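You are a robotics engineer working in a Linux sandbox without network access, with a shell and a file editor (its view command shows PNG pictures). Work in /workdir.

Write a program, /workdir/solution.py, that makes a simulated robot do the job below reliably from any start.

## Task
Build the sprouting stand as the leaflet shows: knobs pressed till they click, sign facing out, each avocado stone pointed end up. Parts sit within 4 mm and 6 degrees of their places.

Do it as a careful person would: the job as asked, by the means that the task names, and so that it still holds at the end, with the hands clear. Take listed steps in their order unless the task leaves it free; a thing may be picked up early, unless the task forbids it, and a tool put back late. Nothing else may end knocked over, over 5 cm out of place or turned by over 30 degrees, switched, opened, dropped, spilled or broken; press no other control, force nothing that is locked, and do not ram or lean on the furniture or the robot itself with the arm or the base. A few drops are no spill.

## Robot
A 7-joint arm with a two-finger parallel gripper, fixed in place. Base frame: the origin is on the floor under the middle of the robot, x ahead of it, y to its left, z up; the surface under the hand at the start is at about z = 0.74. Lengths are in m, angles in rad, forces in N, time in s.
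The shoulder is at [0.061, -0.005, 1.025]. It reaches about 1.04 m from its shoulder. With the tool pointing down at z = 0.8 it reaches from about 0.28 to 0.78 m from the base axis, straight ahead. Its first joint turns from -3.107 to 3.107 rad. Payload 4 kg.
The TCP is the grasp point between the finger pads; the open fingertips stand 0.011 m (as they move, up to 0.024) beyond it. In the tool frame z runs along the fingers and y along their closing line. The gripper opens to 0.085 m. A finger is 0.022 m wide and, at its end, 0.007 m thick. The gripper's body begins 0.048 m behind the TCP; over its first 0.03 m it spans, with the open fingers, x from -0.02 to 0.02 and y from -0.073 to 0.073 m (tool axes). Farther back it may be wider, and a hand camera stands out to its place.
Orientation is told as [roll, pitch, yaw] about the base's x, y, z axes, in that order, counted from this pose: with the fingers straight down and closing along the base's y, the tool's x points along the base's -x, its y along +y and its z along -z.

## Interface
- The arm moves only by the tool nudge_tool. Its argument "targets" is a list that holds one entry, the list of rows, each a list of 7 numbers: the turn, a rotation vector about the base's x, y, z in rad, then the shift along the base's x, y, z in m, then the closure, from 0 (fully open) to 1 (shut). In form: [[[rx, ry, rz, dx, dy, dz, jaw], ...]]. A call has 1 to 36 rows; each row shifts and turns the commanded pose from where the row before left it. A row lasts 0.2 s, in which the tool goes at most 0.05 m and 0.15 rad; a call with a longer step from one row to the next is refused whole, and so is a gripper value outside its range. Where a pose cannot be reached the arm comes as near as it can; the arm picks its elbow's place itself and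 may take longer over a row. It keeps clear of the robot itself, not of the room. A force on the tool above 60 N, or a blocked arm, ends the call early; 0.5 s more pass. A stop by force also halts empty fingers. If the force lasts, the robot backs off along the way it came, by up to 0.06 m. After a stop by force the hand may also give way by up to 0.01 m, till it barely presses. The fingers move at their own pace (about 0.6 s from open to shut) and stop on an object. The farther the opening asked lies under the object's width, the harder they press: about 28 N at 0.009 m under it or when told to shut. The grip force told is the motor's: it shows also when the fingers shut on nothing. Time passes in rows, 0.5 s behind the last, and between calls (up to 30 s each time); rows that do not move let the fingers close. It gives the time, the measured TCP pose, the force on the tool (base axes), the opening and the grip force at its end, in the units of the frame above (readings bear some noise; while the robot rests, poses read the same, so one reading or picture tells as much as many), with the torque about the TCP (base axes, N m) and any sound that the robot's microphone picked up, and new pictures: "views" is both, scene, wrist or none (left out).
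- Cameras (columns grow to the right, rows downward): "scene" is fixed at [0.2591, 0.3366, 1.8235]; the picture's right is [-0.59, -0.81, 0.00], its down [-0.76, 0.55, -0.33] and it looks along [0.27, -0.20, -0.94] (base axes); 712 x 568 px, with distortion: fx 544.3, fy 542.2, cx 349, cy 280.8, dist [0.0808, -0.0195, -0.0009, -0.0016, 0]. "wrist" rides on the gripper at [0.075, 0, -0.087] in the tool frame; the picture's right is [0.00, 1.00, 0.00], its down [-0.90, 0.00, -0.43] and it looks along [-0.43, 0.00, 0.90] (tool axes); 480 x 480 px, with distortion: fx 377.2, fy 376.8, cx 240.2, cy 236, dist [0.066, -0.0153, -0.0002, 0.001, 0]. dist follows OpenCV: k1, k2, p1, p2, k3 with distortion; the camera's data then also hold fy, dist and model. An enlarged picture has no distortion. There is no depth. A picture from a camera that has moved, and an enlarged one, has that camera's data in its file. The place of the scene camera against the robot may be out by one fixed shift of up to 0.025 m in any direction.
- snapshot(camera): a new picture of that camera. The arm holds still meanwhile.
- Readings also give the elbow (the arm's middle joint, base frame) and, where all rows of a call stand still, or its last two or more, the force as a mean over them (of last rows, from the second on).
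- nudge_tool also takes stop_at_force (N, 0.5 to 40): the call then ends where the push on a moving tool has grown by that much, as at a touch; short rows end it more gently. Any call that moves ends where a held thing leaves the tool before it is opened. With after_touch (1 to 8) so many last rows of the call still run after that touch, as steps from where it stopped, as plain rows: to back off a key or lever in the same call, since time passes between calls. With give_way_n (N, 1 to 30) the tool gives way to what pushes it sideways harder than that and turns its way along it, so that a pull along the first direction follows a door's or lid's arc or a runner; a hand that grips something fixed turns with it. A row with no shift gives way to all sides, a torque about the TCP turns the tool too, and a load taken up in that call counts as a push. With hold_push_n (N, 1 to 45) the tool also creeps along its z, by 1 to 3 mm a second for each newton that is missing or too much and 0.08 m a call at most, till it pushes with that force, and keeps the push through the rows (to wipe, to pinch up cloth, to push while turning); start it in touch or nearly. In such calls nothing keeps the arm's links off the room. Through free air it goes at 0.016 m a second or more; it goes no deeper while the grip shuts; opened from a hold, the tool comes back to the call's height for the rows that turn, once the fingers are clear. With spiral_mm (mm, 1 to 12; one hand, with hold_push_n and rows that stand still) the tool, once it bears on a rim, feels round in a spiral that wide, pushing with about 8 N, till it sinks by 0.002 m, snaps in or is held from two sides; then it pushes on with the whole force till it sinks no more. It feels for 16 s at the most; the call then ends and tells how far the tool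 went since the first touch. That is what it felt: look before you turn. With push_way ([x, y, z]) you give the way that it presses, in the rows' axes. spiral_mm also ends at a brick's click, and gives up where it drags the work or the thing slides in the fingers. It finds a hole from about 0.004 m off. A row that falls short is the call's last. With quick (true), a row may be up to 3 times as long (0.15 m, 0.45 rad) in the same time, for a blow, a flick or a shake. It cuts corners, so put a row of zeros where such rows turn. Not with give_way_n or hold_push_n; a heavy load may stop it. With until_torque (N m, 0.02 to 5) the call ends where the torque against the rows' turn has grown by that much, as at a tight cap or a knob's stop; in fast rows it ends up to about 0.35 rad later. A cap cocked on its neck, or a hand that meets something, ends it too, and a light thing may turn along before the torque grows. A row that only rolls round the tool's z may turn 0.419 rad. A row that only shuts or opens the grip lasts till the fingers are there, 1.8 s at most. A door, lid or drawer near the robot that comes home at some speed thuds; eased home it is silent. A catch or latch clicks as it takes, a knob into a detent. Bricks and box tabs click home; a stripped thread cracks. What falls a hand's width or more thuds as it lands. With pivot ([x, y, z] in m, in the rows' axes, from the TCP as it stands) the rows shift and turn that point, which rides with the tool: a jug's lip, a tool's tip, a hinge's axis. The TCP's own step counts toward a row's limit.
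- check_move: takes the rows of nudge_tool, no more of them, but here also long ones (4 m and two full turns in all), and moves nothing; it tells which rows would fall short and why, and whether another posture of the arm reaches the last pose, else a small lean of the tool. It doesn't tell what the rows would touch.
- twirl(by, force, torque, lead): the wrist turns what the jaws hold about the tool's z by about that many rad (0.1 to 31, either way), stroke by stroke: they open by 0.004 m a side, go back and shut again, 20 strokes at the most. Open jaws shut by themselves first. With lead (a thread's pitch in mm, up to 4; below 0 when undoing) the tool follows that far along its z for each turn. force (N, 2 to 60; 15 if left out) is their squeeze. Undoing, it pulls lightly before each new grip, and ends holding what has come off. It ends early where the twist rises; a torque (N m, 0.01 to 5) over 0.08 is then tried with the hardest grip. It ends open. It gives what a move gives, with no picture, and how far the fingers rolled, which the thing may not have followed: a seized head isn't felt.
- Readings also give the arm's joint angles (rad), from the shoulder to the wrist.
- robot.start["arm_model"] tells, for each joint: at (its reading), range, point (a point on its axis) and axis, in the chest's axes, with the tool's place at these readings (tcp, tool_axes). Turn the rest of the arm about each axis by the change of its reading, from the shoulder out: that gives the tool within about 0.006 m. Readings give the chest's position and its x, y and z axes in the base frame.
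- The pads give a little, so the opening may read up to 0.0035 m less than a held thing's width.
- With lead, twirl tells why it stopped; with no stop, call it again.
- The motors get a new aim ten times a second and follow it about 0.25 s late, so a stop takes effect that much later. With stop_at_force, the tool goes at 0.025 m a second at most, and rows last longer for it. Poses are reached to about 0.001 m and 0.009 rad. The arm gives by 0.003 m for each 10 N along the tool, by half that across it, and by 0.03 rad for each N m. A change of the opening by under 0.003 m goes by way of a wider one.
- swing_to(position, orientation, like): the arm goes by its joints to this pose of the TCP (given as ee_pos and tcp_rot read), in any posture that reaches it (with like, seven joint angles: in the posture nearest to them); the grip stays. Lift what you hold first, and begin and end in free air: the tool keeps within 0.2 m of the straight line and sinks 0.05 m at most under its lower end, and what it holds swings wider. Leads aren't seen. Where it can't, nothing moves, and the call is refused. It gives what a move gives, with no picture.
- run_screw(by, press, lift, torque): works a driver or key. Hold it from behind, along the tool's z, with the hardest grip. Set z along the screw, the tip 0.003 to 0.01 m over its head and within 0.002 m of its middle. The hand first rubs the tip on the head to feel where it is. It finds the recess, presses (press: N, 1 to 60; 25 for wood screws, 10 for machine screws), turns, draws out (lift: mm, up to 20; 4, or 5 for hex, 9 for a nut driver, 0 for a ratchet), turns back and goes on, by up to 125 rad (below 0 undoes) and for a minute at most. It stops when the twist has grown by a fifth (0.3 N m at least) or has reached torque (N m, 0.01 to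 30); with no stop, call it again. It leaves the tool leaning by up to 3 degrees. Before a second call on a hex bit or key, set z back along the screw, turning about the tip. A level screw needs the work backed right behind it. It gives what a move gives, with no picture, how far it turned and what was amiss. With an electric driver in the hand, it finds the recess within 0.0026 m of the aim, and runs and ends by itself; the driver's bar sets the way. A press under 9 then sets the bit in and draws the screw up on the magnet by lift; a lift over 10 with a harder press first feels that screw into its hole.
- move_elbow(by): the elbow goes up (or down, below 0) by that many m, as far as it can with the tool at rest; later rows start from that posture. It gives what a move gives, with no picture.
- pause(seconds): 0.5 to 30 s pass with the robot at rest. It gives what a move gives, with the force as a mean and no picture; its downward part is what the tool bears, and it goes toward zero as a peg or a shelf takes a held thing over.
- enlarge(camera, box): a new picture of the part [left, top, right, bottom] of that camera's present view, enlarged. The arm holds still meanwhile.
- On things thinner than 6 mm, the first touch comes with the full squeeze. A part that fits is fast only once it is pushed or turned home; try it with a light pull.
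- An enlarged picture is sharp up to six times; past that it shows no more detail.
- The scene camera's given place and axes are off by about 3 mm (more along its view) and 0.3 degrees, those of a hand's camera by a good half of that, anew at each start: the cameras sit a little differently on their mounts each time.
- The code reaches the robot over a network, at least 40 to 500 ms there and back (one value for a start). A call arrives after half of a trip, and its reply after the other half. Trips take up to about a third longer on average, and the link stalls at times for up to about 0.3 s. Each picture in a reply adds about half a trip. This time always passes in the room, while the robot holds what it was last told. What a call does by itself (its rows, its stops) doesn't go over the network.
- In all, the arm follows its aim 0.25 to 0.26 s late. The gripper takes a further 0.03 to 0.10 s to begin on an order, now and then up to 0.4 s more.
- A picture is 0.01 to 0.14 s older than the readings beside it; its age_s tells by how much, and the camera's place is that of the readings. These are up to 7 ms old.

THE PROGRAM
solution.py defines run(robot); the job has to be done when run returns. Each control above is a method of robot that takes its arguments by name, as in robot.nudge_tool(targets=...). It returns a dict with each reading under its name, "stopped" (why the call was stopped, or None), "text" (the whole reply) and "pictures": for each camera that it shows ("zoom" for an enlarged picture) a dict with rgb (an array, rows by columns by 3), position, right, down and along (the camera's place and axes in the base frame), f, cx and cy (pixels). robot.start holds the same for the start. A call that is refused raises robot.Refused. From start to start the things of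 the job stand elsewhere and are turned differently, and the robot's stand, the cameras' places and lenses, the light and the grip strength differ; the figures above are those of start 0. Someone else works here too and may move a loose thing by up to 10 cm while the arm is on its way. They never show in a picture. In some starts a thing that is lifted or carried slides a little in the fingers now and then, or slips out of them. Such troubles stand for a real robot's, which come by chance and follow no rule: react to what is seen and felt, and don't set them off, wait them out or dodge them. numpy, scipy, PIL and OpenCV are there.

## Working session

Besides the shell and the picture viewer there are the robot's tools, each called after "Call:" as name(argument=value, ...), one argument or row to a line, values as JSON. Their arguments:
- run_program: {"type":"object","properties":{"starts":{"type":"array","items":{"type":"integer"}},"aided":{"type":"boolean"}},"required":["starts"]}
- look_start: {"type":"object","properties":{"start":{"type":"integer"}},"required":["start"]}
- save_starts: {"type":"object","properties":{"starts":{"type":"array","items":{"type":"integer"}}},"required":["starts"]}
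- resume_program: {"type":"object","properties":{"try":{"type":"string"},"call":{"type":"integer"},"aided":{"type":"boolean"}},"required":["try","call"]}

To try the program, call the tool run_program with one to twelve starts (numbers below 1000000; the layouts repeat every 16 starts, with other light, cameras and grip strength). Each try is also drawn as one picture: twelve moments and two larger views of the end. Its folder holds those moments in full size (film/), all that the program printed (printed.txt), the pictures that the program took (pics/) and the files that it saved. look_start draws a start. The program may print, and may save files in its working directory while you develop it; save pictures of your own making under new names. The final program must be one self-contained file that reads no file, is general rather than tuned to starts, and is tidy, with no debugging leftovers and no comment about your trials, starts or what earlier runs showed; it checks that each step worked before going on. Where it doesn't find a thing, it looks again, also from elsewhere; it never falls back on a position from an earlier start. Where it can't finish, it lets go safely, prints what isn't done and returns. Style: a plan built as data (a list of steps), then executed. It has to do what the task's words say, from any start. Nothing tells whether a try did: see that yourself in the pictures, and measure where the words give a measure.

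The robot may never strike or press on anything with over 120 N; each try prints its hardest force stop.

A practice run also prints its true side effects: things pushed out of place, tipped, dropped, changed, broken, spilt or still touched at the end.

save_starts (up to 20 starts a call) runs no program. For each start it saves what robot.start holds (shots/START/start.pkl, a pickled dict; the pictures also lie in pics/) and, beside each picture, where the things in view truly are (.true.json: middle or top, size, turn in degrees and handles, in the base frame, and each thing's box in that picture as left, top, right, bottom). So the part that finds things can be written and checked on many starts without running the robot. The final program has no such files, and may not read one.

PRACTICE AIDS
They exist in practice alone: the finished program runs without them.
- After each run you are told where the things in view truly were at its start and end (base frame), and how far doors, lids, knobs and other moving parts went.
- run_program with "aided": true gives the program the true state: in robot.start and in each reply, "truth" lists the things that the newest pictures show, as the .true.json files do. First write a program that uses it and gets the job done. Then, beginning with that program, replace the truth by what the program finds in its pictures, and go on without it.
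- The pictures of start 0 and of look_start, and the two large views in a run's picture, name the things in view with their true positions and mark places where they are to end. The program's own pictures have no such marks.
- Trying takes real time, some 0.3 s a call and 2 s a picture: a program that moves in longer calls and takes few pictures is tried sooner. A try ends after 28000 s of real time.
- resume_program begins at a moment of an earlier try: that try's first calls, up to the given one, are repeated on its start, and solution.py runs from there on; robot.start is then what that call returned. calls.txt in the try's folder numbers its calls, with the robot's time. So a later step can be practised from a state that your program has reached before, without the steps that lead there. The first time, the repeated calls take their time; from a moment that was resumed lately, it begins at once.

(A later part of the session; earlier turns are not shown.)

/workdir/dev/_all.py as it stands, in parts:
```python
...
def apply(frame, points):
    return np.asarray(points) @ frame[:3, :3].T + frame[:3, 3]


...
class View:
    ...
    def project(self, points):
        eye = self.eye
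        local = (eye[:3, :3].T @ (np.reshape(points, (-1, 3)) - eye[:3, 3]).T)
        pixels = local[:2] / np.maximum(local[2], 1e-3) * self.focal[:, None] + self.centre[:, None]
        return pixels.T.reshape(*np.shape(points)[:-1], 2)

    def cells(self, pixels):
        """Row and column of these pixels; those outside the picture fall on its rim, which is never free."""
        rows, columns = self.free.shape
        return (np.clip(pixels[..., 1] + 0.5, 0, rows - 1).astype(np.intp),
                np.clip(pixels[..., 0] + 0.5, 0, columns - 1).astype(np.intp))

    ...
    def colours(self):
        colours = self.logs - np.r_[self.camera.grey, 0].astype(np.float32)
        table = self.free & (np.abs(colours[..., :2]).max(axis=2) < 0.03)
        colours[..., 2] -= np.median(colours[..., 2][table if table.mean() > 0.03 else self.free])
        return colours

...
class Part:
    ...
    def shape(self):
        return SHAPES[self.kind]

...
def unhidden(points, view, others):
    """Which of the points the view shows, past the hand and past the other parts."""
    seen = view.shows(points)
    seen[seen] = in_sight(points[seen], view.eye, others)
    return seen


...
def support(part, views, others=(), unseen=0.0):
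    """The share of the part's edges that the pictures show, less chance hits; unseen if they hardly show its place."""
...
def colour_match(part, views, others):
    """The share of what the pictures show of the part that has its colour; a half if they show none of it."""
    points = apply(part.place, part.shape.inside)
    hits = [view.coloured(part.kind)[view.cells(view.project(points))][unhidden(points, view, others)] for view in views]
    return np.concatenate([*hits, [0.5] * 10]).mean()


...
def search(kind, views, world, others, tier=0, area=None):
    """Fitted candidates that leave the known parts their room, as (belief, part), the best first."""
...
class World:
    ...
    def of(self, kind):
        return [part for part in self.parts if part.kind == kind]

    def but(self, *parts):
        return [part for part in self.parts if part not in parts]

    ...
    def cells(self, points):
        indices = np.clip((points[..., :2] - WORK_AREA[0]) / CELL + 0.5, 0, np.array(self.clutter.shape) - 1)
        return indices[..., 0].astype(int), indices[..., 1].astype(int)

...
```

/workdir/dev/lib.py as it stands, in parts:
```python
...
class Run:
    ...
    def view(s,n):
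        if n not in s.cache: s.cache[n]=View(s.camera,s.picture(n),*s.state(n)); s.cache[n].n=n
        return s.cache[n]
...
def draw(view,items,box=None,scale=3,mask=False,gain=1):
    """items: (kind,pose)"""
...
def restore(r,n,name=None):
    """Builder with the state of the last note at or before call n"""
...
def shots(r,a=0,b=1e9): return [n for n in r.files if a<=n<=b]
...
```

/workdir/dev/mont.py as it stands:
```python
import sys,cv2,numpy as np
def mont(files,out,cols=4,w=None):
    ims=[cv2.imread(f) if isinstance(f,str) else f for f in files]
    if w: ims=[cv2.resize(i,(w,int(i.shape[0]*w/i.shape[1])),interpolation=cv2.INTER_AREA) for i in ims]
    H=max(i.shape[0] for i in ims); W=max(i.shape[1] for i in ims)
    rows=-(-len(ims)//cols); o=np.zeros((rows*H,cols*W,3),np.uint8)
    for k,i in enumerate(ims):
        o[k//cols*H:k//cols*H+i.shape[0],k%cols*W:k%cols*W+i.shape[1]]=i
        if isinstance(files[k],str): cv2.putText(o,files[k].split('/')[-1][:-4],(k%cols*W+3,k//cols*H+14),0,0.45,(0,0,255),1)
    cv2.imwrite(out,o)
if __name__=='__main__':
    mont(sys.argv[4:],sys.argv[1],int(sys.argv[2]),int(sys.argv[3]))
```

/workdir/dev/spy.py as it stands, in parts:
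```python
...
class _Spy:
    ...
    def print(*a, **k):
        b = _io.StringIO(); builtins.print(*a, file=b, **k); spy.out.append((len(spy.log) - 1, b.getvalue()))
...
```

Call:
run_program(
  starts=[33,34,35,36,37,38,39,40,41,42,43,44],
  aided=true,
)

```text
start 33: the program did not end by itself; ended at 94 s after 42 calls; force stops 0; side effects: none; picture: runs/015_start33/film.png
truly, at the start (base frame, m): slotted oak base middle [0.467, 0.156, 0.755], turned -167.0 degrees; end board middle [0.608, 0.428, 0.79], turned -2.0 degrees; end board middle [0.658, 0.426, 0.79], turned -2.0 degrees; chalk sign middle [0.556, 0.429, 0.774], turned -92.0 degrees; holed deck middle [0.735, 0.128, 0.758], turned -89.0 degrees; clear beaker middle [0.384, -0.034, 0.786], turned 111.0 degrees; sprouting collar middle [0.592, -0.139, 0.75], turned -88.0 degrees; avocado stone middle [0.47, 0.306, 0.763], turned -53.0 degrees; clear beaker middle [0.599, -0.031, 0.786], turned -57.0 degrees; sprouting collar middle [0.741, -0.199, 0.75], turned -167.0 degrees; avocado stone middle [0.629, 0.321, 0.767], turned -86.0 degrees; clear beaker middle [0.702, -0.084, 0.786], turned 14.0 degrees; sprouting collar middle [0.884, -0.178, 0.75], turned -32.0 degrees; avocado stone middle [0.747, 0.392, 0.763], turned -84.0 degrees; wooden knob middle [0.508, -0.017, 0.75], turned 116.0 degrees; wooden knob middle [0.451, 0.013, 0.75], turned -98.0 degrees
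truly, at the end (base frame, m): slotted oak base middle [0.467, 0.156, 0.755], turned -167.0 degrees; end board middle [0.608, 0.428, 0.79], turned -2.0 degrees; end board middle [0.658, 0.426, 0.79], turned -2.0 degrees; chalk sign middle [0.556, 0.429, 0.774], turned -92.0 degrees; holed deck middle [0.735, 0.128, 0.758], turned -89.0 degrees; clear beaker middle [0.384, -0.034, 0.786], turned 111.0 degrees; sprouting collar middle [0.592, -0.139, 0.75], turned -88.0 degrees; avocado stone middle [0.47, 0.306, 0.763], turned -53.0 degrees; clear beaker middle [0.599, -0.031, 0.786], turned -57.0 degrees; sprouting collar middle [0.741, -0.199, 0.75], turned -167.0 degrees; avocado stone middle [0.629, 0.321, 0.767], turned -86.0 degrees; clear beaker middle [0.702, -0.084, 0.786], turned 14.0 degrees; sprouting collar middle [0.884, -0.178, 0.75], turned -32.0 degrees; avocado stone middle [0.747, 0.392, 0.763], turned -84.0 degrees; wooden knob middle [0.508, -0.017, 0.75], turned 116.0 degrees; wooden knob middle [0.451, 0.013, 0.75], turned -98.0 degrees

start 34: the program did not end by itself; ended at 61 s after 34 calls; force stops 0; side effects: none; picture: runs/015_start34/film.png
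truly, at the start (base frame, m): slotted oak base middle [0.553, 0.292, 0.755], turned -92.0 degrees; end board middle [0.459, 0.61, 0.79], turned -33.0 degrees; end board middle [0.501, 0.583, 0.79], turned -33.0 degrees; chalk sign middle [0.415, 0.639, 0.774], turned -123.0 degrees; holed deck middle [0.677, 0.287, 0.758], turned -95.0 degrees; clear beaker middle [0.329, 0.155, 0.786], turned 172.0 degrees; sprouting collar middle [0.404, 0.273, 0.75], turned -6.0 degrees; avocado stone middle [0.394, 0.46, 0.763], turned 6.0 degrees; clear beaker middle [0.708, 0.082, 0.786], turned -72.0 degrees; sprouting collar middle [0.604, 0.066, 0.75], turned -13.0 degrees; avocado stone middle [0.57, 0.48, 0.767], turned -90.0 degrees; clear beaker middle [0.437, 0.068, 0.786], turned 130.0 degrees; sprouting collar middle [0.598, -0.029, 0.75], turned 75.0 degrees; avocado stone middle [0.699, 0.597, 0.763], turned -2.0 degrees; wooden knob middle [0.42, 0.394, 0.75], turned -136.0 degrees; wooden knob middle [0.513, 0.07, 0.75], turned -174.0 degrees
truly, at the end (base frame, m): slotted oak base middle [0.553, 0.292, 0.755], turned -92.0 degrees; end board middle [0.459, 0.61, 0.79], turned -33.0 degrees; end board middle [0.501, 0.583, 0.79], turned -33.0 degrees; chalk sign middle [0.415, 0.639, 0.774], turned -123.0 degrees; holed deck middle [0.677, 0.287, 0.758], turned -95.0 degrees; clear beaker middle [0.329, 0.155, 0.786], turned 172.0 degrees; sprouting collar middle [0.404, 0.273, 0.75], turned -6.0 degrees; avocado stone middle [0.394, 0.46, 0.763], turned 6.0 degrees; clear beaker middle [0.708, 0.082, 0.786], turned -72.0 degrees; sprouting collar middle [0.604, 0.066, 0.75], turned -13.0 degrees; avocado stone middle [0.57, 0.48, 0.767], turned -90.0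 degrees; clear beaker middle [0.437, 0.068, 0.786], turned 130.0 degrees; sprouting collar middle [0.598, -0.029, 0.75], turned 75.0 degrees; avocado stone middle [0.699, 0.597, 0.763], turned -2.0 degrees; wooden knob middle [0.42, 0.394, 0.75], turned -136.0 degrees; wooden knob middle [0.513, 0.07, 0.75], turned -174.0 degrees

start 35: the program ran to its end; ended at 1031 s after 489 calls; force stops 0; side effects: none; picture: runs/015_start35/film.png
truly, at the start (base frame, m): slotted oak base middle [0.49, 0.185, 0.755], turned -135.0 degrees; end board middle [0.561, 0.52, 0.79], turned 1.0 degrees; end board middle [0.611, 0.521, 0.79], turned 1.0 degrees; chalk sign middle [0.509, 0.519, 0.774], turned -89.0 degrees; holed deck middle [0.701, 0.109, 0.758], turned -96.0 degrees; clear beaker middle [0.62, -0.098, 0.786], turned 153.0 degrees; sprouting collar middle [0.539, -0.064, 0.75], turned 157.0 degrees; avocado stone middle [0.33, 0.368, 0.763], turned 8.0 degrees; clear beaker middle [0.808, -0.187, 0.786], turned -37.0 degrees; sprouting collar middle [0.337, -0.023, 0.75], turned -2.0 degrees; avocado stone middle [0.639, 0.403, 0.767], turned -77.0 degrees; clear beaker middle [0.768, -0.069, 0.786], turned 87.0 degrees; sprouting collar middle [0.685, -0.172, 0.75], turned -88.0 degrees; avocado stone middle [0.693, 0.542, 0.763], turned -44.0 degrees; wooden knob middle [0.3, 0.095, 0.75], turned 98.0 degrees; wooden knob middle [0.431, -0.003, 0.75], turned 55.0 degrees
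truly, at the end (base frame, m): slotted oak base middle [0.49, 0.185, 0.755], turned -135.0 degrees; end board middle [0.411, 0.095, 0.797], turned -135.0 degrees; chalk sign middle [0.461, 0.214, 0.781], turned -134.0 degrees; holed deck middle [0.495, 0.179, 0.826], turned 46.0 degrees; clear beaker middle [0.496, 0.179, 0.816], turned -57.0 degrees; sprouting collar middle [0.545, 0.231, 0.864], turned -51.0 degrees; avocado stone middle [0.497, 0.179, 0.881], turned 68.0 degrees; clear beaker middle [0.445, 0.127, 0.816], turned 82.0 degrees; sprouting collar middle [0.446, 0.127, 0.864], turned 44.0 degrees; avocado stone middle [0.446, 0.127, 0.881], turned -32.0 degrees; clear beaker middle [0.545, 0.231, 0.816], turned 147.0 degrees; sprouting collar middle [0.497, 0.179, 0.864], turned -42.0 degrees; avocado stone middle [0.545, 0.231, 0.881], turned 32.0 degrees; wooden knob middle [0.411, 0.095, 0.841], turned 85.0 degrees; wooden knob middle [0.579, 0.265, 0.841], turned 100.0 degrees; stone rack middle [0.639, 0.404, 0.746], turned -77.0 degrees
Not done: sign

start 36: the program ran to its end; ended at 1771 s after 491 calls; force stops 0; side effects: none; picture: runs/015_start36/film.png
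truly, at the start (base frame, m): slotted oak base middle [0.415, 0.165, 0.755], turned -60.0 degrees; end board middle [0.558, 0.523, 0.79], turned 14.0 degrees; end board middle [0.607, 0.535, 0.79], turned 14.0 degrees; chalk sign middle [0.508, 0.51, 0.774], turned -76.0 degrees; holed deck middle [0.685, 0.175, 0.758], turned -90.0 degrees; clear beaker middle [0.533, -0.096, 0.786], turned 142.0 degrees; sprouting collar middle [0.9, -0.074, 0.75], turned 103.0 degrees; avocado stone middle [0.467, 0.38, 0.767], turned -93.0 degrees; clear beaker middle [0.619, -0.016, 0.786], turned -55.0 degrees; sprouting collar middle [0.715, -0.044, 0.75], turned 94.0 degrees; avocado stone middle [0.533, 0.376, 0.767], turned -93.0 degrees; clear beaker middle [0.74, -0.214, 0.786], turned 87.0 degrees; sprouting collar middle [0.578, 0.117, 0.75], turned 93.0 degrees; avocado stone middle [0.669, 0.387, 0.763], turned 46.0 degrees; wooden knob middle [0.319, -0.068, 0.75], turned -135.0 degrees; wooden knob middle [0.535, -0.017, 0.75], turned 5.0 degrees
truly, at the end (base frame, m): slotted oak base middle [0.415, 0.165, 0.755], turned -60.0 degrees; end board middle [0.362, 0.274, 0.797], turned 120.0 degrees; end board middle [0.482, 0.064, 0.797], turned -60.0 degrees; chalk sign middle [0.379, 0.144, 0.781], turned -61.0 degrees; holed deck middle [0.425, 0.167, 0.836], turned 119.0 degrees; clear beaker middle [0.533, -0.096, 0.786], turned 142.0 degrees; sprouting collar middle [0.9, -0.074, 0.75], turned 103.0 degrees; avocado stone middle [0.467, 0.38, 0.767], turned -93.0 degrees; clear beaker middle [0.619, -0.016, 0.786], turned -55.0 degrees; sprouting collar middle [0.715, -0.044, 0.75], turned 94.0 degrees; avocado stone middle [0.533, 0.376, 0.767],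 turned -93.0 degrees; clear beaker middle [0.74, -0.214, 0.786], turned 87.0 degrees; sprouting collar middle [0.578, 0.117, 0.75], turned 93.0 degrees; avocado stone middle [0.669, 0.387, 0.763], turned 46.0 degrees; wooden knob middle [0.319, -0.068, 0.75], turned -135.0 degrees; wooden knob middle [0.535, -0.017, 0.75], turned 5.0 degrees
Not done: left end board, right end board, sign, deck, left knob, right knob, middle beaker, left beaker, right beaker, middle collar, left collar, right collar, middle stone, left stone, right stone

start 37: the program ran to its end; ended at 3478 s after 967 calls; force stops 0; side effects: none; picture: runs/015_start37/film.png
truly, at the start (base frame, m): slotted oak base middle [0.47, 0.233, 0.755], turned -165.0 degrees; end board middle [0.566, 0.536, 0.79], turned -21.0 degrees; end board middle [0.613, 0.518, 0.79], turned -21.0 degrees; chalk sign middle [0.518, 0.555, 0.774], turned -111.0 degrees; holed deck middle [0.695, 0.192, 0.758], turned -92.0 degrees; clear beaker middle [0.548, 0.008, 0.786], turned 66.0 degrees; sprouting collar middle [0.536, -0.081, 0.75], turned -12.0 degrees; avocado stone middle [0.482, 0.411, 0.767], turned -89.0 degrees; clear beaker middle [0.379, 0.062, 0.786], turned -3.0 degrees; sprouting collar middle [0.645, -0.03, 0.75], turned -24.0 degrees; avocado stone middle [0.548, 0.412, 0.767], turned -89.0 degrees; clear beaker middle [0.495, 0.077, 0.786], turned 95.0 degrees; sprouting collar middle [0.724, -0.149, 0.75], turned 114.0 degrees; avocado stone middle [0.708, 0.45, 0.763], turned -171.0 degrees; wooden knob middle [0.46, 0.005, 0.75], turned 89.0 degrees; wooden knob middle [0.381, -0.113, 0.75], turned -178.0 degrees
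truly, at the end (base frame, m): slotted oak base middle [0.47, 0.233, 0.755], turned -165.0 degrees; end board middle [0.587, 0.257, 0.797], turned -165.0 degrees; chalk sign middle [0.458, 0.273, 0.781], turned -165.0 degrees; holed deck middle [0.471, 0.226, 0.826], turned 15.0 degrees; sprouting collar middle [0.403, 0.208, 0.864], turned 123.0 degrees; avocado stone middle [0.471, 0.226, 0.881], turned 6.0 degrees; clear beaker middle [0.403, 0.208, 0.816], turned 88.0 degrees; sprouting collar middle [0.541, 0.246, 0.864], turned 111.0 degrees; avocado stone middle [0.548, 0.412, 0.767], turned -89.0 degrees; clear beaker middle [0.542, 0.246, 0.816], turned -175.0 degrees; sprouting collar middle [0.47, 0.227, 0.864], turned -110.0 degrees; avocado stone middle [0.708, 0.45, 0.763], turned -171.0 degrees; wooden knob middle [0.587, 0.257, 0.841], turned 44.0 degrees; wooden knob middle [0.355, 0.195, 0.841], turned -178.0 degrees; slotted parts rest middle [0.565, 0.537, 0.748], turned -111.0 degrees; stone rack middle [0.548, 0.412, 0.746], turned -89.0 degrees
solution.py:746: RuntimeWarning: invalid value encountered in divide
  total += view.edge_maps[bins, rows, columns] @ sizes / sizes.sum()
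solution.py:747: RuntimeWarning: invalid value encountered in divide
  weight += view.free[rows, columns] @ sizes / sizes.sum()
Not done: right end board, sign, left knob, right knob, middle collar, middle stone, left stone, right stone

start 38: the program ran to its end; ended at 682 s after 251 calls; force stops 0; side effects: none; picture: runs/015_start38/film.png
truly, at the start (base frame, m): slotted oak base middle [0.392, 0.225, 0.755], turned -171.0 degrees; end board middle [0.445, 0.52, 0.79], turned 25.0 degrees; end board middle [0.49, 0.541, 0.79], turned 25.0 degrees; chalk sign middle [0.398, 0.498, 0.774], turned -65.0 degrees; holed deck middle [0.685, 0.156, 0.758], turned -87.0 degrees; clear beaker middle [0.761, -0.199, 0.786], turned -164.0 degrees; sprouting collar middle [0.516, -0.097, 0.75], turned -163.0 degrees; avocado stone middle [0.489, 0.393, 0.767], turned -88.0 degrees; clear beaker middle [0.68, -0.172, 0.786], turned -171.0 degrees; sprouting collar middle [0.388, 0.096, 0.75], turned -104.0 degrees; avocado stone middle [0.555, 0.395, 0.767], turned -88.0 degrees; clear beaker middle [0.67, -0.07, 0.786], turned -101.0 degrees; sprouting collar middle [0.748, -0.109, 0.75], turned 0.0 degrees; avocado stone middle [0.706, 0.392, 0.763], turned -13.0 degrees; wooden knob middle [0.605, -0.002, 0.75], turned 179.0 degrees; wooden knob middle [0.569, 0.254, 0.75], turned -7.0 degrees
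truly, at the end (base frame, m): slotted oak base middle [0.392, 0.225, 0.755], turned -171.0 degrees; end board middle [0.512, 0.234, 0.797], turned 8.0 degrees; end board middle [0.274, 0.198, 0.797], turned 9.0 degrees; chalk sign middle [0.398, 0.498, 0.774], turned -65.0 degrees; holed deck middle [0.685, 0.156, 0.758], turned -87.0 degrees; clear beaker middle [0.761, -0.199, 0.786], turned -164.0 degrees; avocado stone middle [0.489, 0.393, 0.767], turned -88.0 degrees; clear beaker middle [0.68, -0.172, 0.786], turned -171.0 degrees; sprouting collar middle [0.388, 0.096, 0.75], turned -104.0 degrees; avocado stone middle [0.555, 0.395, 0.767], turned -88.0 degrees; sprouting collar middle [0.748, -0.109, 0.75], turned 0.0 degrees; avocado stone middle [0.706, 0.392, 0.763], turned -13.0 degrees; wooden knob middle [0.569, 0.254, 0.75], turned -7.0 degrees; freezer stick middle [0.628, -0.241, 0.796], turned -90.0 degrees; freezer stick middle [0.628, -0.299, 0.796], turned -90.0 degrees; freezer stick middle [0.57, -0.241, 0.796], turned -90.0 degrees
Not done: sign, deck, left knob, right knob, middle beaker, left beaker, right beaker, middle collar, left collar, right collar, middle stone, left stone, right stone

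start 39: the program ran to its end; ended at 1531 s after 706 calls; force stops 0; side effects: none; picture: runs/015_start39/film.png
truly, at the start (base frame, m): slotted oak base middle [0.522, 0.295, 0.755], turned -91.0 degrees; end board middle [0.461, 0.606, 0.79], turned -2.0 degrees; end board middle [0.511, 0.605, 0.79], turned -2.0 degrees; chalk sign middle [0.409, 0.608, 0.774], turned -92.0 degrees; holed deck middle [0.709, 0.355, 0.757], turned -92.0 degrees; clear beaker middle [0.366, 0.349, 0.786], turned 163.0 degrees; sprouting collar middle [0.591, -0.033, 0.75], turned -89.0 degrees; avocado stone middle [0.418, 0.479, 0.767], turned -88.0 degrees; clear beaker middle [0.706, 0.05, 0.786], turned -98.0 degrees; sprouting collar middle [0.58, 0.076, 0.75], turned -40.0 degrees; avocado stone middle [0.484, 0.482, 0.767], turned -88.0 degrees; clear beaker middle [0.843, -0.02, 0.786], turned 35.0 degrees; sprouting collar middle [0.462, 0.069, 0.75], turned 4.0 degrees; avocado stone middle [0.656, 0.623, 0.763], turned -50.0 degrees; wooden knob middle [0.42, 0.149, 0.75], turned -6.0 degrees; wooden knob middle [0.376, 0.087, 0.75], turned -93.0 degrees
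truly, at the end (base frame, m): slotted oak base middle [0.522, 0.295, 0.755], turned -91.0 degrees; end board middle [0.532, 0.415, 0.797], turned 89.0 degrees; end board middle [0.527, 0.175, 0.797], turned -91.0 degrees; chalk sign middle [0.481, 0.296, 0.781], turned -91.0 degrees; holed deck middle [0.529, 0.295, 0.826], turned 89.0 degrees; clear beaker middle [0.531, 0.367, 0.816], turned -93.0 degrees; sprouting collar middle [0.531, 0.368, 0.864], turned 30.0 degrees; avocado stone middle [0.528, 0.296, 0.881], turned 106.0 degrees; clear beaker middle [0.528, 0.295, 0.816], turned 7.0 degrees; sprouting collar middle [0.528, 0.296, 0.864], turned -147.0 degrees; avocado stone middle [0.531, 0.368, 0.881], turned -119.0 degrees; clear beaker middle [0.526, 0.224, 0.816], turned -12.0 degrees; sprouting collar middle [0.527, 0.224, 0.864], turned -119.0 degrees; avocado stone middle [0.527, 0.224, 0.881], turned 173.0 degrees; wooden knob middle [0.532, 0.415, 0.841], turned -82.0 degrees; wooden knob middle [0.527, 0.175, 0.841], turned -126.0 degrees
Not done: sign

start 40: the program ran to its end; ended at 1049 s after 396 calls; force stops 0; side effects: none; picture: runs/015_start40/film.png
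truly, at the start (base frame, m): slotted oak base middle [0.56, 0.287, 0.755], turned -91.0 degrees; end board middle [0.472, 0.62, 0.79], turned 13.0 degrees; end board middle [0.521, 0.631, 0.79], turned 13.0 degrees; chalk sign middle [0.421, 0.608, 0.774], turned -77.0 degrees; holed deck middle [0.714, 0.239, 0.752], turned -98.0 degrees; clear beaker middle [0.533, 0.053, 0.786], turned -179.0 degrees; sprouting collar middle [0.461, 0.0, 0.75], turned 108.0 degrees; avocado stone middle [0.484, 0.486, 0.767], turned -94.0 degrees; clear beaker middle [0.632, 0.024, 0.786], turned 115.0 degrees; sprouting collar middle [0.658, -0.062, 0.75], turned 28.0 degrees; avocado stone middle [0.55, 0.481, 0.767], turned -94.0 degrees; clear beaker middle [0.459, 0.109, 0.786], turned 0.0 degrees; sprouting collar middle [0.76, -0.079, 0.75], turned 32.0 degrees; avocado stone middle [0.632, 0.59, 0.763], turned -49.0 degrees; wooden knob middle [0.447, 0.281, 0.75], turned -70.0 degrees; wooden knob middle [0.47, 0.164, 0.75], turned -163.0 degrees
truly, at the end (base frame, m): slotted oak base middle [0.56, 0.287, 0.755], turned -91.0 degrees; end board middle [0.57, 0.407, 0.797], turned 89.0 degrees; end board middle [0.566, 0.167, 0.797], turned 89.0 degrees; chalk sign middle [0.519, 0.288, 0.781], turned -91.0 degrees; holed deck middle [0.568, 0.287, 0.826], turned 89.0 degrees; clear beaker middle [0.567, 0.215, 0.816], turned 60.0 degrees; sprouting collar middle [0.461, 0.0, 0.75], turned 108.0 degrees; avocado stone middle [0.484, 0.486, 0.767], turned -94.0 degrees; clear beaker middle [0.567, 0.287, 0.816], turned -161.0 degrees; sprouting collar middle [0.657, 0.015, 0.75], turned 68.0 degrees; avocado stone middle [0.55, 0.481, 0.767], turned -94.0 degrees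; clear beaker middle [0.569, 0.358, 0.816], turned -136.0 degrees; sprouting collar middle [0.76, -0.079, 0.75], turned 32.0 degrees; avocado stone middle [0.632, 0.59, 0.763], turned -49.0 degrees; wooden knob middle [0.57, 0.407, 0.841], turned -26.0 degrees; wooden knob middle [0.566, 0.167, 0.841], turned 136.0 degrees
Not done: sign, middle collar, left collar, right collar, middle stone, left stone, right stone

start 41: the program ran to its end; ended at 1385 s after 563 calls; force stops 0; side effects: none; picture: runs/015_start41/film.png
truly, at the start (base frame, m): slotted oak base middle [0.435, 0.129, 0.755], turned -8.0 degrees; end board middle [0.6, 0.487, 0.79], turned 5.0 degrees; end board middle [0.65, 0.492, 0.79], turned 5.0 degrees; chalk sign middle [0.549, 0.482, 0.774], turned -85.0 degrees; holed deck middle [0.706, 0.176, 0.757], turned -84.0 degrees; clear beaker middle [0.318, -0.081, 0.786], turned 179.0 degrees; sprouting collar middle [0.682, -0.079, 0.75], turned 12.0 degrees; avocado stone middle [0.331, 0.362, 0.763], turned 60.0 degrees; clear beaker middle [0.673, -0.166, 0.786], turned 57.0 degrees; sprouting collar middle [0.477, -0.029, 0.75], turned -115.0 degrees; avocado stone middle [0.541, 0.311, 0.767], turned -121.0 degrees; clear beaker middle [0.377, -0.009, 0.786], turned -168.0 degrees; sprouting collar middle [0.875, -0.115, 0.75], turned 115.0 degrees; avocado stone middle [0.725, 0.451, 0.763], turned -82.0 degrees; wooden knob middle [0.607, -0.073, 0.75], turned -37.0 degrees; wooden knob middle [0.375, -0.065, 0.75], turned 0.0 degrees
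truly, at the end (base frame, m): slotted oak base middle [0.435, 0.129, 0.755], turned -8.0 degrees; end board middle [0.317, 0.154, 0.797], turned 172.0 degrees; end board middle [0.554, 0.119, 0.797], turned 172.0 degrees; chalk sign middle [0.43, 0.088, 0.781], turned -8.0 degrees; holed deck middle [0.435, 0.137, 0.826], turned -8.0 degrees; clear beaker middle [0.506, 0.128, 0.816], turned 140.0 degrees; sprouting collar middle [0.436, 0.137, 0.864], turned 65.0 degrees; avocado stone middle [0.436, 0.137, 0.881], turned 97.0 degrees; clear beaker middle [0.435, 0.137, 0.816], turned 71.0 degrees; sprouting collar middle [0.365, 0.148, 0.864], turned -48.0 degrees; avocado stone middle [0.365, 0.148, 0.881], turned -174.0 degrees; clear beaker middle [0.364, 0.148, 0.816], turned -132.0 degrees; sprouting collar middle [0.506, 0.128, 0.864], turned 46.0 degrees; avocado stone middle [0.506, 0.128, 0.881], turned -150.0 degrees; wooden knob middle [0.317, 0.154, 0.841], turned 10.0 degrees; wooden knob middle [0.555, 0.119, 0.841], turned -22.0 degrees
Not done: sign

start 42: the program ran to its end; ended at 865 s after 355 calls; force stops 0; side effects: none; picture: runs/015_start42/film.png
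truly, at the start (base frame, m): slotted oak base middle [0.541, 0.239, 0.755], turned -90.0 degrees; end board middle [0.469, 0.579, 0.79], turned -3.0 degrees; end board middle [0.519, 0.576, 0.79], turned -3.0 degrees; chalk sign middle [0.417, 0.582, 0.774], turned -93.0 degrees; holed deck middle [0.674, 0.236, 0.758], turned 90.0 degrees; clear beaker middle [0.723, 0.037, 0.786], turned 55.0 degrees; sprouting collar middle [0.835, -0.052, 0.75], turned 112.0 degrees; avocado stone middle [0.388, 0.42, 0.763], turned 159.0 degrees; clear beaker middle [0.591, -0.096, 0.786], turned -32.0 degrees; sprouting collar middle [0.404, 0.171, 0.75], turned -71.0 degrees; avocado stone middle [0.57, 0.43, 0.767], turned -90.0 degrees; clear beaker middle [0.569, 0.0, 0.786], turned -31.0 degrees; sprouting collar middle [0.701, -0.075, 0.75], turned 72.0 degrees; avocado stone middle [0.723, 0.491, 0.763], turned 160.0 degrees; wooden knob middle [0.445, 0.311, 0.75], turned 87.0 degrees; wooden knob middle [0.398, -0.013, 0.75], turned -127.0 degrees
truly, at the end (base frame, m): slotted oak base middle [0.541, 0.239, 0.755], turned -90.0 degrees; end board middle [0.548, 0.359, 0.797], turned 90.0 degrees; end board middle [0.55, 0.119, 0.797], turned 90.0 degrees; chalk sign middle [0.5, 0.238, 0.781], turned -90.0 degrees; holed deck middle [0.549, 0.239, 0.826], turned -90.0 degrees; clear beaker middle [0.723, 0.037, 0.786], turned 55.0 degrees; sprouting collar middle [0.835, -0.052, 0.75], turned 112.0 degrees; avocado stone middle [0.388, 0.42, 0.763], turned 159.0 degrees; clear beaker middle [0.591, -0.096, 0.786], turned -32.0 degrees; sprouting collar middle [0.404, 0.171, 0.75], turned -71.0 degrees; avocado stone middle [0.57, 0.43, 0.767], turned -90.0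 degrees; clear beaker middle [0.569, 0.0, 0.786], turned -31.0 degrees; sprouting collar middle [0.701, -0.075, 0.75], turned 72.0 degrees; avocado stone middle [0.723, 0.491, 0.763], turned 160.0 degrees; wooden knob middle [0.548, 0.359, 0.841], turned -106.0 degrees; wooden knob middle [0.4, -0.013, 0.75], turned -120.0 degrees
Not done: sign, right knob, middle beaker, left beaker, right beaker, middle collar, left collar, right collar, middle stone, left stone, right stone

start 43: the program ran to its end; ended at 1032 s after 532 calls; force stops 0; side effects: none; picture: runs/015_start43/film.png
truly, at the start (base frame, m): slotted oak base middle [0.429, 0.196, 0.755], turned -16.0 degrees; end board middle [0.47, 0.581, 0.79], turned 23.0 degrees; end board middle [0.516, 0.6, 0.79], turned 23.0 degrees; chalk sign middle [0.423, 0.56, 0.774], turned -67.0 degrees; holed deck middle [0.68, 0.24, 0.758], turned -85.0 degrees; clear beaker middle [0.874, -0.087, 0.786], turned 74.0 degrees; sprouting collar middle [0.481, -0.042, 0.75], turned -98.0 degrees; avocado stone middle [0.341, 0.389, 0.763], turned 57.0 degrees; clear beaker middle [0.635, 0.036, 0.786], turned -81.0 degrees; sprouting collar middle [0.606, -0.102, 0.75], turned -58.0 degrees; avocado stone middle [0.601, 0.421, 0.767], turned -92.0 degrees; clear beaker middle [0.57, 0.04, 0.786], turned 87.0 degrees; sprouting collar middle [0.716, -0.04, 0.75], turned -57.0 degrees; avocado stone middle [0.698, 0.548, 0.763], turned -47.0 degrees; wooden knob middle [0.404, 0.009, 0.75], turned -174.0 degrees; wooden knob middle [0.452, 0.043, 0.75], turned 156.0 degrees
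truly, at the end (base frame, m): slotted oak base middle [0.429, 0.196, 0.755], turned -16.0 degrees; end board middle [0.315, 0.237, 0.797], turned -16.0 degrees; chalk sign middle [0.417, 0.158, 0.781], turned -16.0 degrees; holed deck middle [0.432, 0.205, 0.826], turned 164.0 degrees; clear beaker middle [0.502, 0.186, 0.816], turned 58.0 degrees; sprouting collar middle [0.362, 0.225, 0.864], turned -38.0 degrees; avocado stone middle [0.433, 0.203, 0.881], turned 162.0 degrees; clear beaker middle [0.433, 0.204, 0.816], turned 53.0 degrees; sprouting collar middle [0.502, 0.185, 0.864], turned -135.0 degrees; avocado stone middle [0.362, 0.225, 0.881], turned -18.0 degrees; clear beaker middle [0.362, 0.226, 0.816], turned 131.0 degrees; sprouting collar middle [0.433, 0.203, 0.864], turned 17.0 degrees; avocado stone middle [0.502, 0.185, 0.881], turned -2.0 degrees; wooden knob middle [0.547, 0.172, 0.841], turned -84.0 degrees; wooden knob middle [0.316, 0.237, 0.841], turned -115.0 degrees; deck rest middle [0.679, 0.24, 0.747], turned -85.0 degrees
The stand is built.

start 44: the program did not end by itself; ended at 117 s after 45 calls; force stops 0; side effects: none; picture: runs/015_start44/film.png
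truly, at the start (base frame, m): slotted oak base middle [0.417, 0.181, 0.755], turned 14.0 degrees; end board middle [0.467, 0.554, 0.79], turned -18.0 degrees; end board middle [0.515, 0.539, 0.79], turned -18.0 degrees; chalk sign middle [0.418, 0.57, 0.774], turned -108.0 degrees; holed deck middle [0.689, 0.303, 0.757], turned -104.0 degrees; clear beaker middle [0.54, -0.061, 0.786], turned 66.0 degrees; sprouting collar middle [0.717, -0.124, 0.75], turned -64.0 degrees; avocado stone middle [0.452, 0.423, 0.767], turned -88.0 degrees; clear beaker middle [0.524, 0.328, 0.786], turned 137.0 degrees; sprouting collar middle [0.671, -0.034, 0.75], turned -100.0 degrees; avocado stone middle [0.518, 0.425, 0.767], turned -88.0 degrees; clear beaker middle [0.522, 0.034, 0.786], turned 61.0 degrees; sprouting collar middle [0.867, -0.069, 0.75], turned 126.0 degrees; avocado stone middle [0.627, 0.576, 0.763], turned 70.0 degrees; wooden knob middle [0.399, -0.027, 0.75], turned -35.0 degrees; wooden knob middle [0.441, 0.04, 0.75], turned -95.0 degrees
truly, at the end (base frame, m): slotted oak base middle [0.417, 0.181, 0.755], turned 14.0 degrees; end board middle [0.467, 0.554, 0.79], turned -18.0 degrees; end board middle [0.515, 0.539, 0.79], turned -18.0 degrees; chalk sign middle [0.418, 0.57, 0.774], turned -108.0 degrees; holed deck middle [0.689, 0.303, 0.757], turned -104.0 degrees; clear beaker middle [0.54, -0.061, 0.786], turned 66.0 degrees; sprouting collar middle [0.717, -0.124, 0.75], turned -64.0 degrees; avocado stone middle [0.452, 0.423, 0.767], turned -88.0 degrees; clear beaker middle [0.524, 0.328, 0.786], turned 137.0 degrees; sprouting collar middle [0.671, -0.034, 0.75], turned -100.0 degrees; avocado stone middle [0.518, 0.425, 0.767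], turned -88.0 degrees; clear beaker middle [0.522, 0.034, 0.786], turned 61.0 degrees; sprouting collar middle [0.867, -0.069, 0.75], turned 126.0 degrees; avocado stone middle [0.627, 0.576, 0.763], turned 70.0 degrees; wooden knob middle [0.399, -0.027, 0.75], turned -35.0 degrees; wooden knob middle [0.441, 0.04, 0.75], turned -95.0 degrees
```

```bash
cd /workdir/dev; export OMP_NUM_THREADS=1 OPENBLAS_NUM_THREADS=1; for s in 33 34 44; do ls ../runs/015_start$s | tr '\n' ' '; tail -3 ../runs/015_start$s/printed.txt;  tail -2 ../runs/015_start$s/calls.txt | cut -c1-200; done; python rep.py '015*' | cut -c1-900; free -m; cat /sys/fs/cgroup/memory.max /sys/fs/cgroup/memory.events /sys/fs/cgroup/memory.peak 2>/dev/null
```

```text
calls.txt film film.png pics printed.txt solution.py 41 94.2 s nudge_tool
42 94.3 s snapshot
calls.txt film film.png pics printed.txt solution.py 33 61.1 s nudge_tool
34 61.2 s snapshot
calls.txt film film.png pics printed.txt solution.py 44 116.6 s nudge_tool
45 116.9 s snapshot
== 015_start35 t1031 cpu211 [42] examine deck(701.4,109.2,758.6 y83.7 t0.3) True
  lboa[52] 0.3/10 SLID[-0.3 -0.3  1.2]0.2s0.60. | sig[91] 0.0/0. | rkno[157] 1.0/-15 SLID[-2.2 -0.2  2.8]-1.1s0.49. | lcol[263] 0.0/0 | lcol[265] 0.1/0. | lsto[323] 2.8/26 SLID[ 2.2 -0.3 -2.4]0.0s0.74. t2.6 | sig[375] <<[375] sign: a sign is nowhere to be seen>> EX | sig[405] t0.6 t3.8 t1.3 | sig[416] <<[416] sign: a sign is nowhere to be seen>> EX | sig[446] t0.9 t4.0 t1.1 | sig[457] <<[457] sign: a sign is nowhere to be seen>> EX <<[487] Giving up: too many attempts>> <<[489] Not done: sign>>
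  truth:  middle stone:1.4mm/2deg left stone:1.7mm/3deg
== 015_start36 t1771 cpu2543 [23] examine deck(685.5,175.0,760.0 y90.1 t0.5) True [27] examine deck(680.1,174.6,768.5 y-85.7 t6.6) False [54] examine collar(577.4,116.8,749.1 y0.0 t0.0) True [58] examine collar(715.3,-44.3,749.1 y0.0 t0.0) True
  lboa[62] 0.3/10 SLID[ 0.4 -0.3 -0.2]0.2s0.48. | rboa[80] 0.6/20 <<[88] right end board: the board is not where it was>> EX EX | rboa[130] 0.4/15 SLID[-1.2 -0.3  2.7]-0.5s0.50. | sig[149] 0.2/-5 SLID[ 0.6 -0.5  8.1]-2.6s0.53. | dec[170] 2.7/0r-8x0. <<[187] deck: the deck is not in its seat>> EX EX EX EX EX EX EX EX EX EX EX EX EX EX EX EX EX EX EX <<[352] deck: a move ended early (out of reach)>> EX <<[377] right end board: a move ended early (out of reach)>> EX <<[402] left end board: a move ended early (out of reach)>> EX <<[427] left end board: a move ended early (out of reach)>> EX <<[452] left end board: a move ended early (out of reach)>> EX <<[477] left end board: a move ended early (out of reach)>> <<[480] left end board: a move ended early (out of reach)>> <<[483] left end board: a move ended early (out of reach)>> <<[486] left end board: a move ended early (out of reach)>> <<[
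  truth:  right end board:1.1mm/2deg deck:10.7mm/5deg left knob:MISSING right knob:MISSING middle beake:MISSING left beaker:MISSING right beaker:MISSING middle colla:MISSING left collar:MISSING right collar:MI
== 015_start37 t3478 cpu7648 [37] examine deck(693.8,192.2,758.3 y88.5 t0.6) True
  rboa[65] 1.0/15. | msto[273] 1.8/0.... <<[304] middle stone: the stone is not in its seat>> EX EX EX EX EX EX EX EX EX EX <<[377] middle stone: a move ended early (out of reach)>> EX EX EX EX EX EX EX EX EX <<[445] sign: a move ended early (out of reach)>> EX EX EX EX EX EX EX EX EX EX <<[535] sign: a move ended early (out of reach)>> EX EX EX EX EX EX EX EX <<[602] right end board: a move ended early (out of reach)>> EX <<[627] right end board: a move ended early (out of reach)>> EX EX EX <<[659] right end board: a move ended early (out of reach)>> EX EX EX EX EX EX EX EX <<[745] right end board: a move ended early (out of reach)>> EX EX EX EX <<[790] right end board: a move ended early (out of reach)>> EX EX EX EX EX | rboa[873] <<[873] right end board: found no way to take hold of it>> EX EX EX EX EX EX EX <<[965] Giving up: too many attempts>> <<[967] Not done: right end board, sig
  truth:  middle collar:2.7mm/0deg middle stone:1.3mm/7deg left stone:MISSING right stone:MISSING
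== 015_start38 t682 cpu409 [34] examine deck(684.8,156.4,759.2 y92.8 t0.4) True
  sig[94] <<[94] sign: found no way to take hold of it>> EX | sig[125] <<[125] sign: found no way to take hold of it>> EX EX EX EX | sig[162] 0.7/-32 <<[169] sign: the sign is not where it was>> EX EX EX | sig[199] 11.3/-20 <<[210] sign: the fingers did not get hold of the sign>> EX EX EX | sig[249] <<[249] sign: found no way to take hold of it>> <<[249] Giving up: too many attempts>> <<[251] Not done: sign, deck, left knob, right knob, middle beaker, left beaker, right beaker, middle collar, left col>>
  truth:  sign:MISSING deck:MISSING left knob:MISSING right knob:MISSING middle beake:MISSING left beaker:MISSING right beaker:MISSING middle colla:MISSING left collar:MISSING right collar:MISSING middle stone
== 015_start39 t1531 cpu471 [37] examine deck(709.2,354.6,756.9 y88.1 t3.5) True [51] examine beaker(366.4,348.4,785.9 y0.0 t0.0) True
  sig[105] 0.2/5.. | dec[140] 3.6/0r8x0 SLID[ 0.9  0.3 -1.2]0.1s0.65. | rkno[186] 0.8/-5 <<[195] right knob: the fingers did not get hold of the knob>> EX EX EX EX | sig[248] <<[248] sign: found no way to take hold of it>> EX | sig[278] | rkno[283] 0.9/-15. | lbea[323] 0.1/0 | lbea[329] 0.1/0 | lbea[334] 0.1/0 SLID[-3.3  0.3  3.8]1.1s0.28. | msto[439] 1.7/0. t1.8 | msto[465] 1.9/0. t1.6 | msto[486] 1.9/0. t0.2 | msto[511] t3.0 | rsto[543] 3.5/32 SLID[ 2.3  0.2 -2.4]0.0s0.68. t1.4 | rsto[568] 1.8/0. t3.7 t1.9 t2.9 t3.1 | sig[601] <<[601] sign: a sign is nowhere to be seen>> EX EX EX <<[648] sign: a move ended early (out of reach)>> EX EX | sig[680] <<[680] sign: found no way to take hold of it>> <<[704] Giving up: too many attempts>> <<[706] Not done: sign>>
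  truth:  right beaker:3.0mm/0deg
== 015_start40 t1049 cpu1054 [23] examine deck(715.5,239.5,751.4 y80.9 t8.3) True
  lboa[36] 0.4/15 SLID[ 1.2  0.5 -1.2]-0.7s0.51. | sig[73] 0.1/5. | mbea[152] 0.1/0.. | mcol[209] 0.0/0 <<[218] middle collar: the part left the fingers>> EX EX EX EX EX EX EX EX EX EX EX EX EX | sig[297] <<[297] sign: found no way to take hold of it>> | sig[322] <<[322] sign: found no way to take hold of it>> | sig[346] <<[346] sign: found no way to take hold of it>> | sig[370] <<[370] sign: found no way to take hold of it>> <<[394] Giving up: too many attempts>> <<[396] Not done: sign, middle collar, left collar, right collar, middle stone, left stone, right stone>>
  truth:  middle colla:MISSING left collar:MISSING right collar:MISSING middle stone:MISSING left stone:MISSING right stone:MISSING
== 015_start41 t1384 cpu425 [35] examine deck(705.7,175.6,757.2 y95.8 t12.5) True
  lboa[45] 0.7/-10 SLID[-1.3  0.2  1.6]2.5s0.51. | sig[84] 0.1/0. | rkno[144] 2.1/0 <<[154] right knob: the fingers did not get hold of the knob>> EX | rkno[188] 0.9/-10. | mbea[207] 0.1/0 <<[218] middle beaker: the part left the fingers>> EX | mbea[249] 0.1/0 SLID[ 1.8  0.3 -1.5]1.0s0.36. | lcol[330] 0.1/0 SLID[-0.2  0.3 -1.7]-0.0s0.64. | sig[441] <<[441] sign: a sign is nowhere to be seen>> EX | sig[473] t2.3 t1.7 t1.2 | sig[485] <<[485] sign: a sign is nowhere to be seen>> EX | sig[518] t1.7 t0.6 t1.9 | sig[528] <<[528] sign: a sign is nowhere to be seen>> EX <<[561] Giving up: too many attempts>> <<[563] Not done: sign>>
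  truth:  middle stone:0.1mm/2deg right stone:1.8mm/2deg
== 015_start42 t865 cpu391 [34] examine deck(673.4,235.8,758.1 y90.1 t0.2) True
  lboa[46] 0.3/-10 SLID[-0.3  0.6  0.4]-0.4s0.45. | sig[86] 0.0/0. | rkno[150] 0.8/-5 <<[163] right knob: the base is not where it was>> DOWN EX EX EX EX EX | sig[201] 1.9/5 | sig[205] <<[205] sign: found no way to take hold of it>> EX | sig[236] | sig[241] 0.1/0 SLID[-1.4  0.4 -3.3]-1.3s0.58. | rkno[266] 0.8/-5 <<[279] right knob: the base is not where it was>> DOWN EX EX EX EX EX | sig[318] 3.4/15 | sig[322] <<[322] sign: found no way to take hold of it>> EX <<[353] Giving up: too many attempts>> <<[355] Not done: sign, right knob, middle beaker, left beaker, right beaker, middle collar, left collar, right collar>>
  truth:  right knob:MISSING middle beake:MISSING left beaker:MISSING right beaker:MISSING middle colla:MISSING left collar:MISSING right collar:MISSING middle stone:MISSING left stone:MISSING right stone:MISS
== 015_start43 t1032 cpu144 [33] examine deck(680.0,240.7,756.9 y95.3 t0.1) True
  lboa[43] 0.3/5 SLID[-1.1  0.   2.6]0.6s0.55. | sig[85] 0.1/0.. | lbea[207] 0.1/0.. | rbea[236] 1.2/26 SLID[-0.6  0.2  2.2]0.2s0.38. | lcol[278] 0.1/0... | rcol[304] 0.1/-5. | rcol[326] 0.0/0. | msto[347] 1.8/0. t1.2 | msto[375] 1.9/0. t4.7 | msto[400] 2.0/0 SLID[ 0.7 -0.  -1.7]0.0s0.62. t1.6 | msto[426] t6.1 | msto[430] 2.0/0. t0.5 | lsto[452] 2.8/0. t3.0 | lsto[475] 1.8/0. t4.5 | rsto[501] 2.9/26 SLID[ 2.1  0.1 -2.7]-0.0s0.72. t2.6 t1.5 t2.9 t2.8
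  truth:  right beaker:2.7mm/0deg middle stone:1.9mm/4deg left stone:1.5mm/4deg
               total        used        free      shared  buff/cache   available
Mem:            3987         381        3514          13         313        3606
Swap:              0           0           0
```

```bash
cd /workdir/dev; export OMP_NUM_THREADS=1 OPENBLAS_NUM_THREADS=1; cat > t14.py <<'E'
from lib import *
import re
# evidence for seated parts in all reviews
ims=[]
for s in (35,39,40,41,42,43):
    r=Run(f'015_start{s}')
    note=[x for x in r.notes if x[0]=='review'][0]; n=note[1]; b=restore(r,n,'review'); w=b.world
    first=int(re.search(r'v(\d+)',note[3])[1]); V=[r.view(m) for m in shots(r,first,n)]
    print(s,n,len(V),' '.join(f"{p.kind[:3]}{'*' if p.step else ''}:{colour_match(p,V,w.but(p)):.2f}/{support(p,V,w.but(p),9):.2f}" for p in w.seated))
    sg=w.of('sign')[0]; v=max(V,key=lambda v:unhidden(apply(sg.place,sg.shape.inside),v,w.but(sg)).mean())
    P=apply(sg.place,sg.shape.inside); P=P[unhidden(P,v,w.but(sg))]
    print('   ',np.percentile(v.colours[v.cells(v.project(P))],[10,50,90],axis=0).T.tolist().__repr__()[:0],np.percentile(v.colours[v.cells(v.project(P))],[10,50,90],axis=0).T.ravel())
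    ims.append(cv2.resize(draw(v,[('sign',sg.place)]),(330,330)))
cv2.imwrite('o.png',np.vstack([np.hstack(ims[:3]),np.hstack(ims[3:])]))
E
rm -f o.png; python t14.py
```

```text
35 375 3 boa*:0.84/0.39 boa*:0.79/0.40 sig*:0.22/0.33 dec*:0.81/0.33 kno*:0.43/0.46 kno*:0.51/0.33 bea*:0.23/0.34 bea*:0.18/0.34 bea*:0.27/0.33 col*:0.87/0.30 col*:0.87/0.27 col*:0.80/0.37 sto*:0.93/0.52 sto*:0.92/0.43 sto*:0.93/0.32
     [ 0.02  0.29  0.35  0.04  0.41  0.51 -1.43 -0.99 -0.58]
39 219 11 boa*:0.88/0.12 boa*:0.90/0.10 sig*:0.23/0.12 dec*:0.97/0.52 kno*:0.68/0.55
     [ 0.24  0.31  0.38  0.24  0.37  0.47 -0.95 -0.63 -0.51]
40 242 11 boa*:0.73/0.16 boa*:0.78/0.16 sig*:0.26/0.14 dec*:0.88/0.14 kno*:0.54/0.06 kno*:0.58/-0.01 bea*:0.13/0.21 bea*:0.07/0.22 bea*:0.05/0.20
     [ 0.2   0.31  0.37  0.21  0.37  0.5  -1.1  -0.78 -0.5 ]
41 178 11 boa*:0.76/0.34 boa*:0.85/0.27 sig*:0.36/0.23 dec*:0.95/0.65 kno*:0.86/0.61
     [ 0.17  0.29  0.36  0.17  0.34  0.46 -1.24 -0.89 -0.61]
42 194 11 boa*:0.87/0.20 boa*:0.80/0.12 sig*:0.24/0.23 dec*:0.96/0.25 kno*:0.61/0.30
     [ 0.18  0.29  0.38  0.16  0.36  0.6  -1.1  -0.77 -0.61]
43 530 3 boa*:0.93/0.31 boa*:0.49/0.50 sig*:0.54/0.41 dec*:0.82/0.51 kno*:0.30/0.38 kno*:0.52/0.42 bea*:0.24/0.39 bea*:0.33/0.34 bea*:0.24/0.36 col*:0.70/0.44 col*:0.74/0.47 col*:0.77/0.47 sto*:0.93/0.46 sto*:0.90/0.52 sto*:0.87/0.37
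     [ 0.06  0.19  0.27  0.05  0.22  0.33 -1.55 -1.46 -0.92]
```

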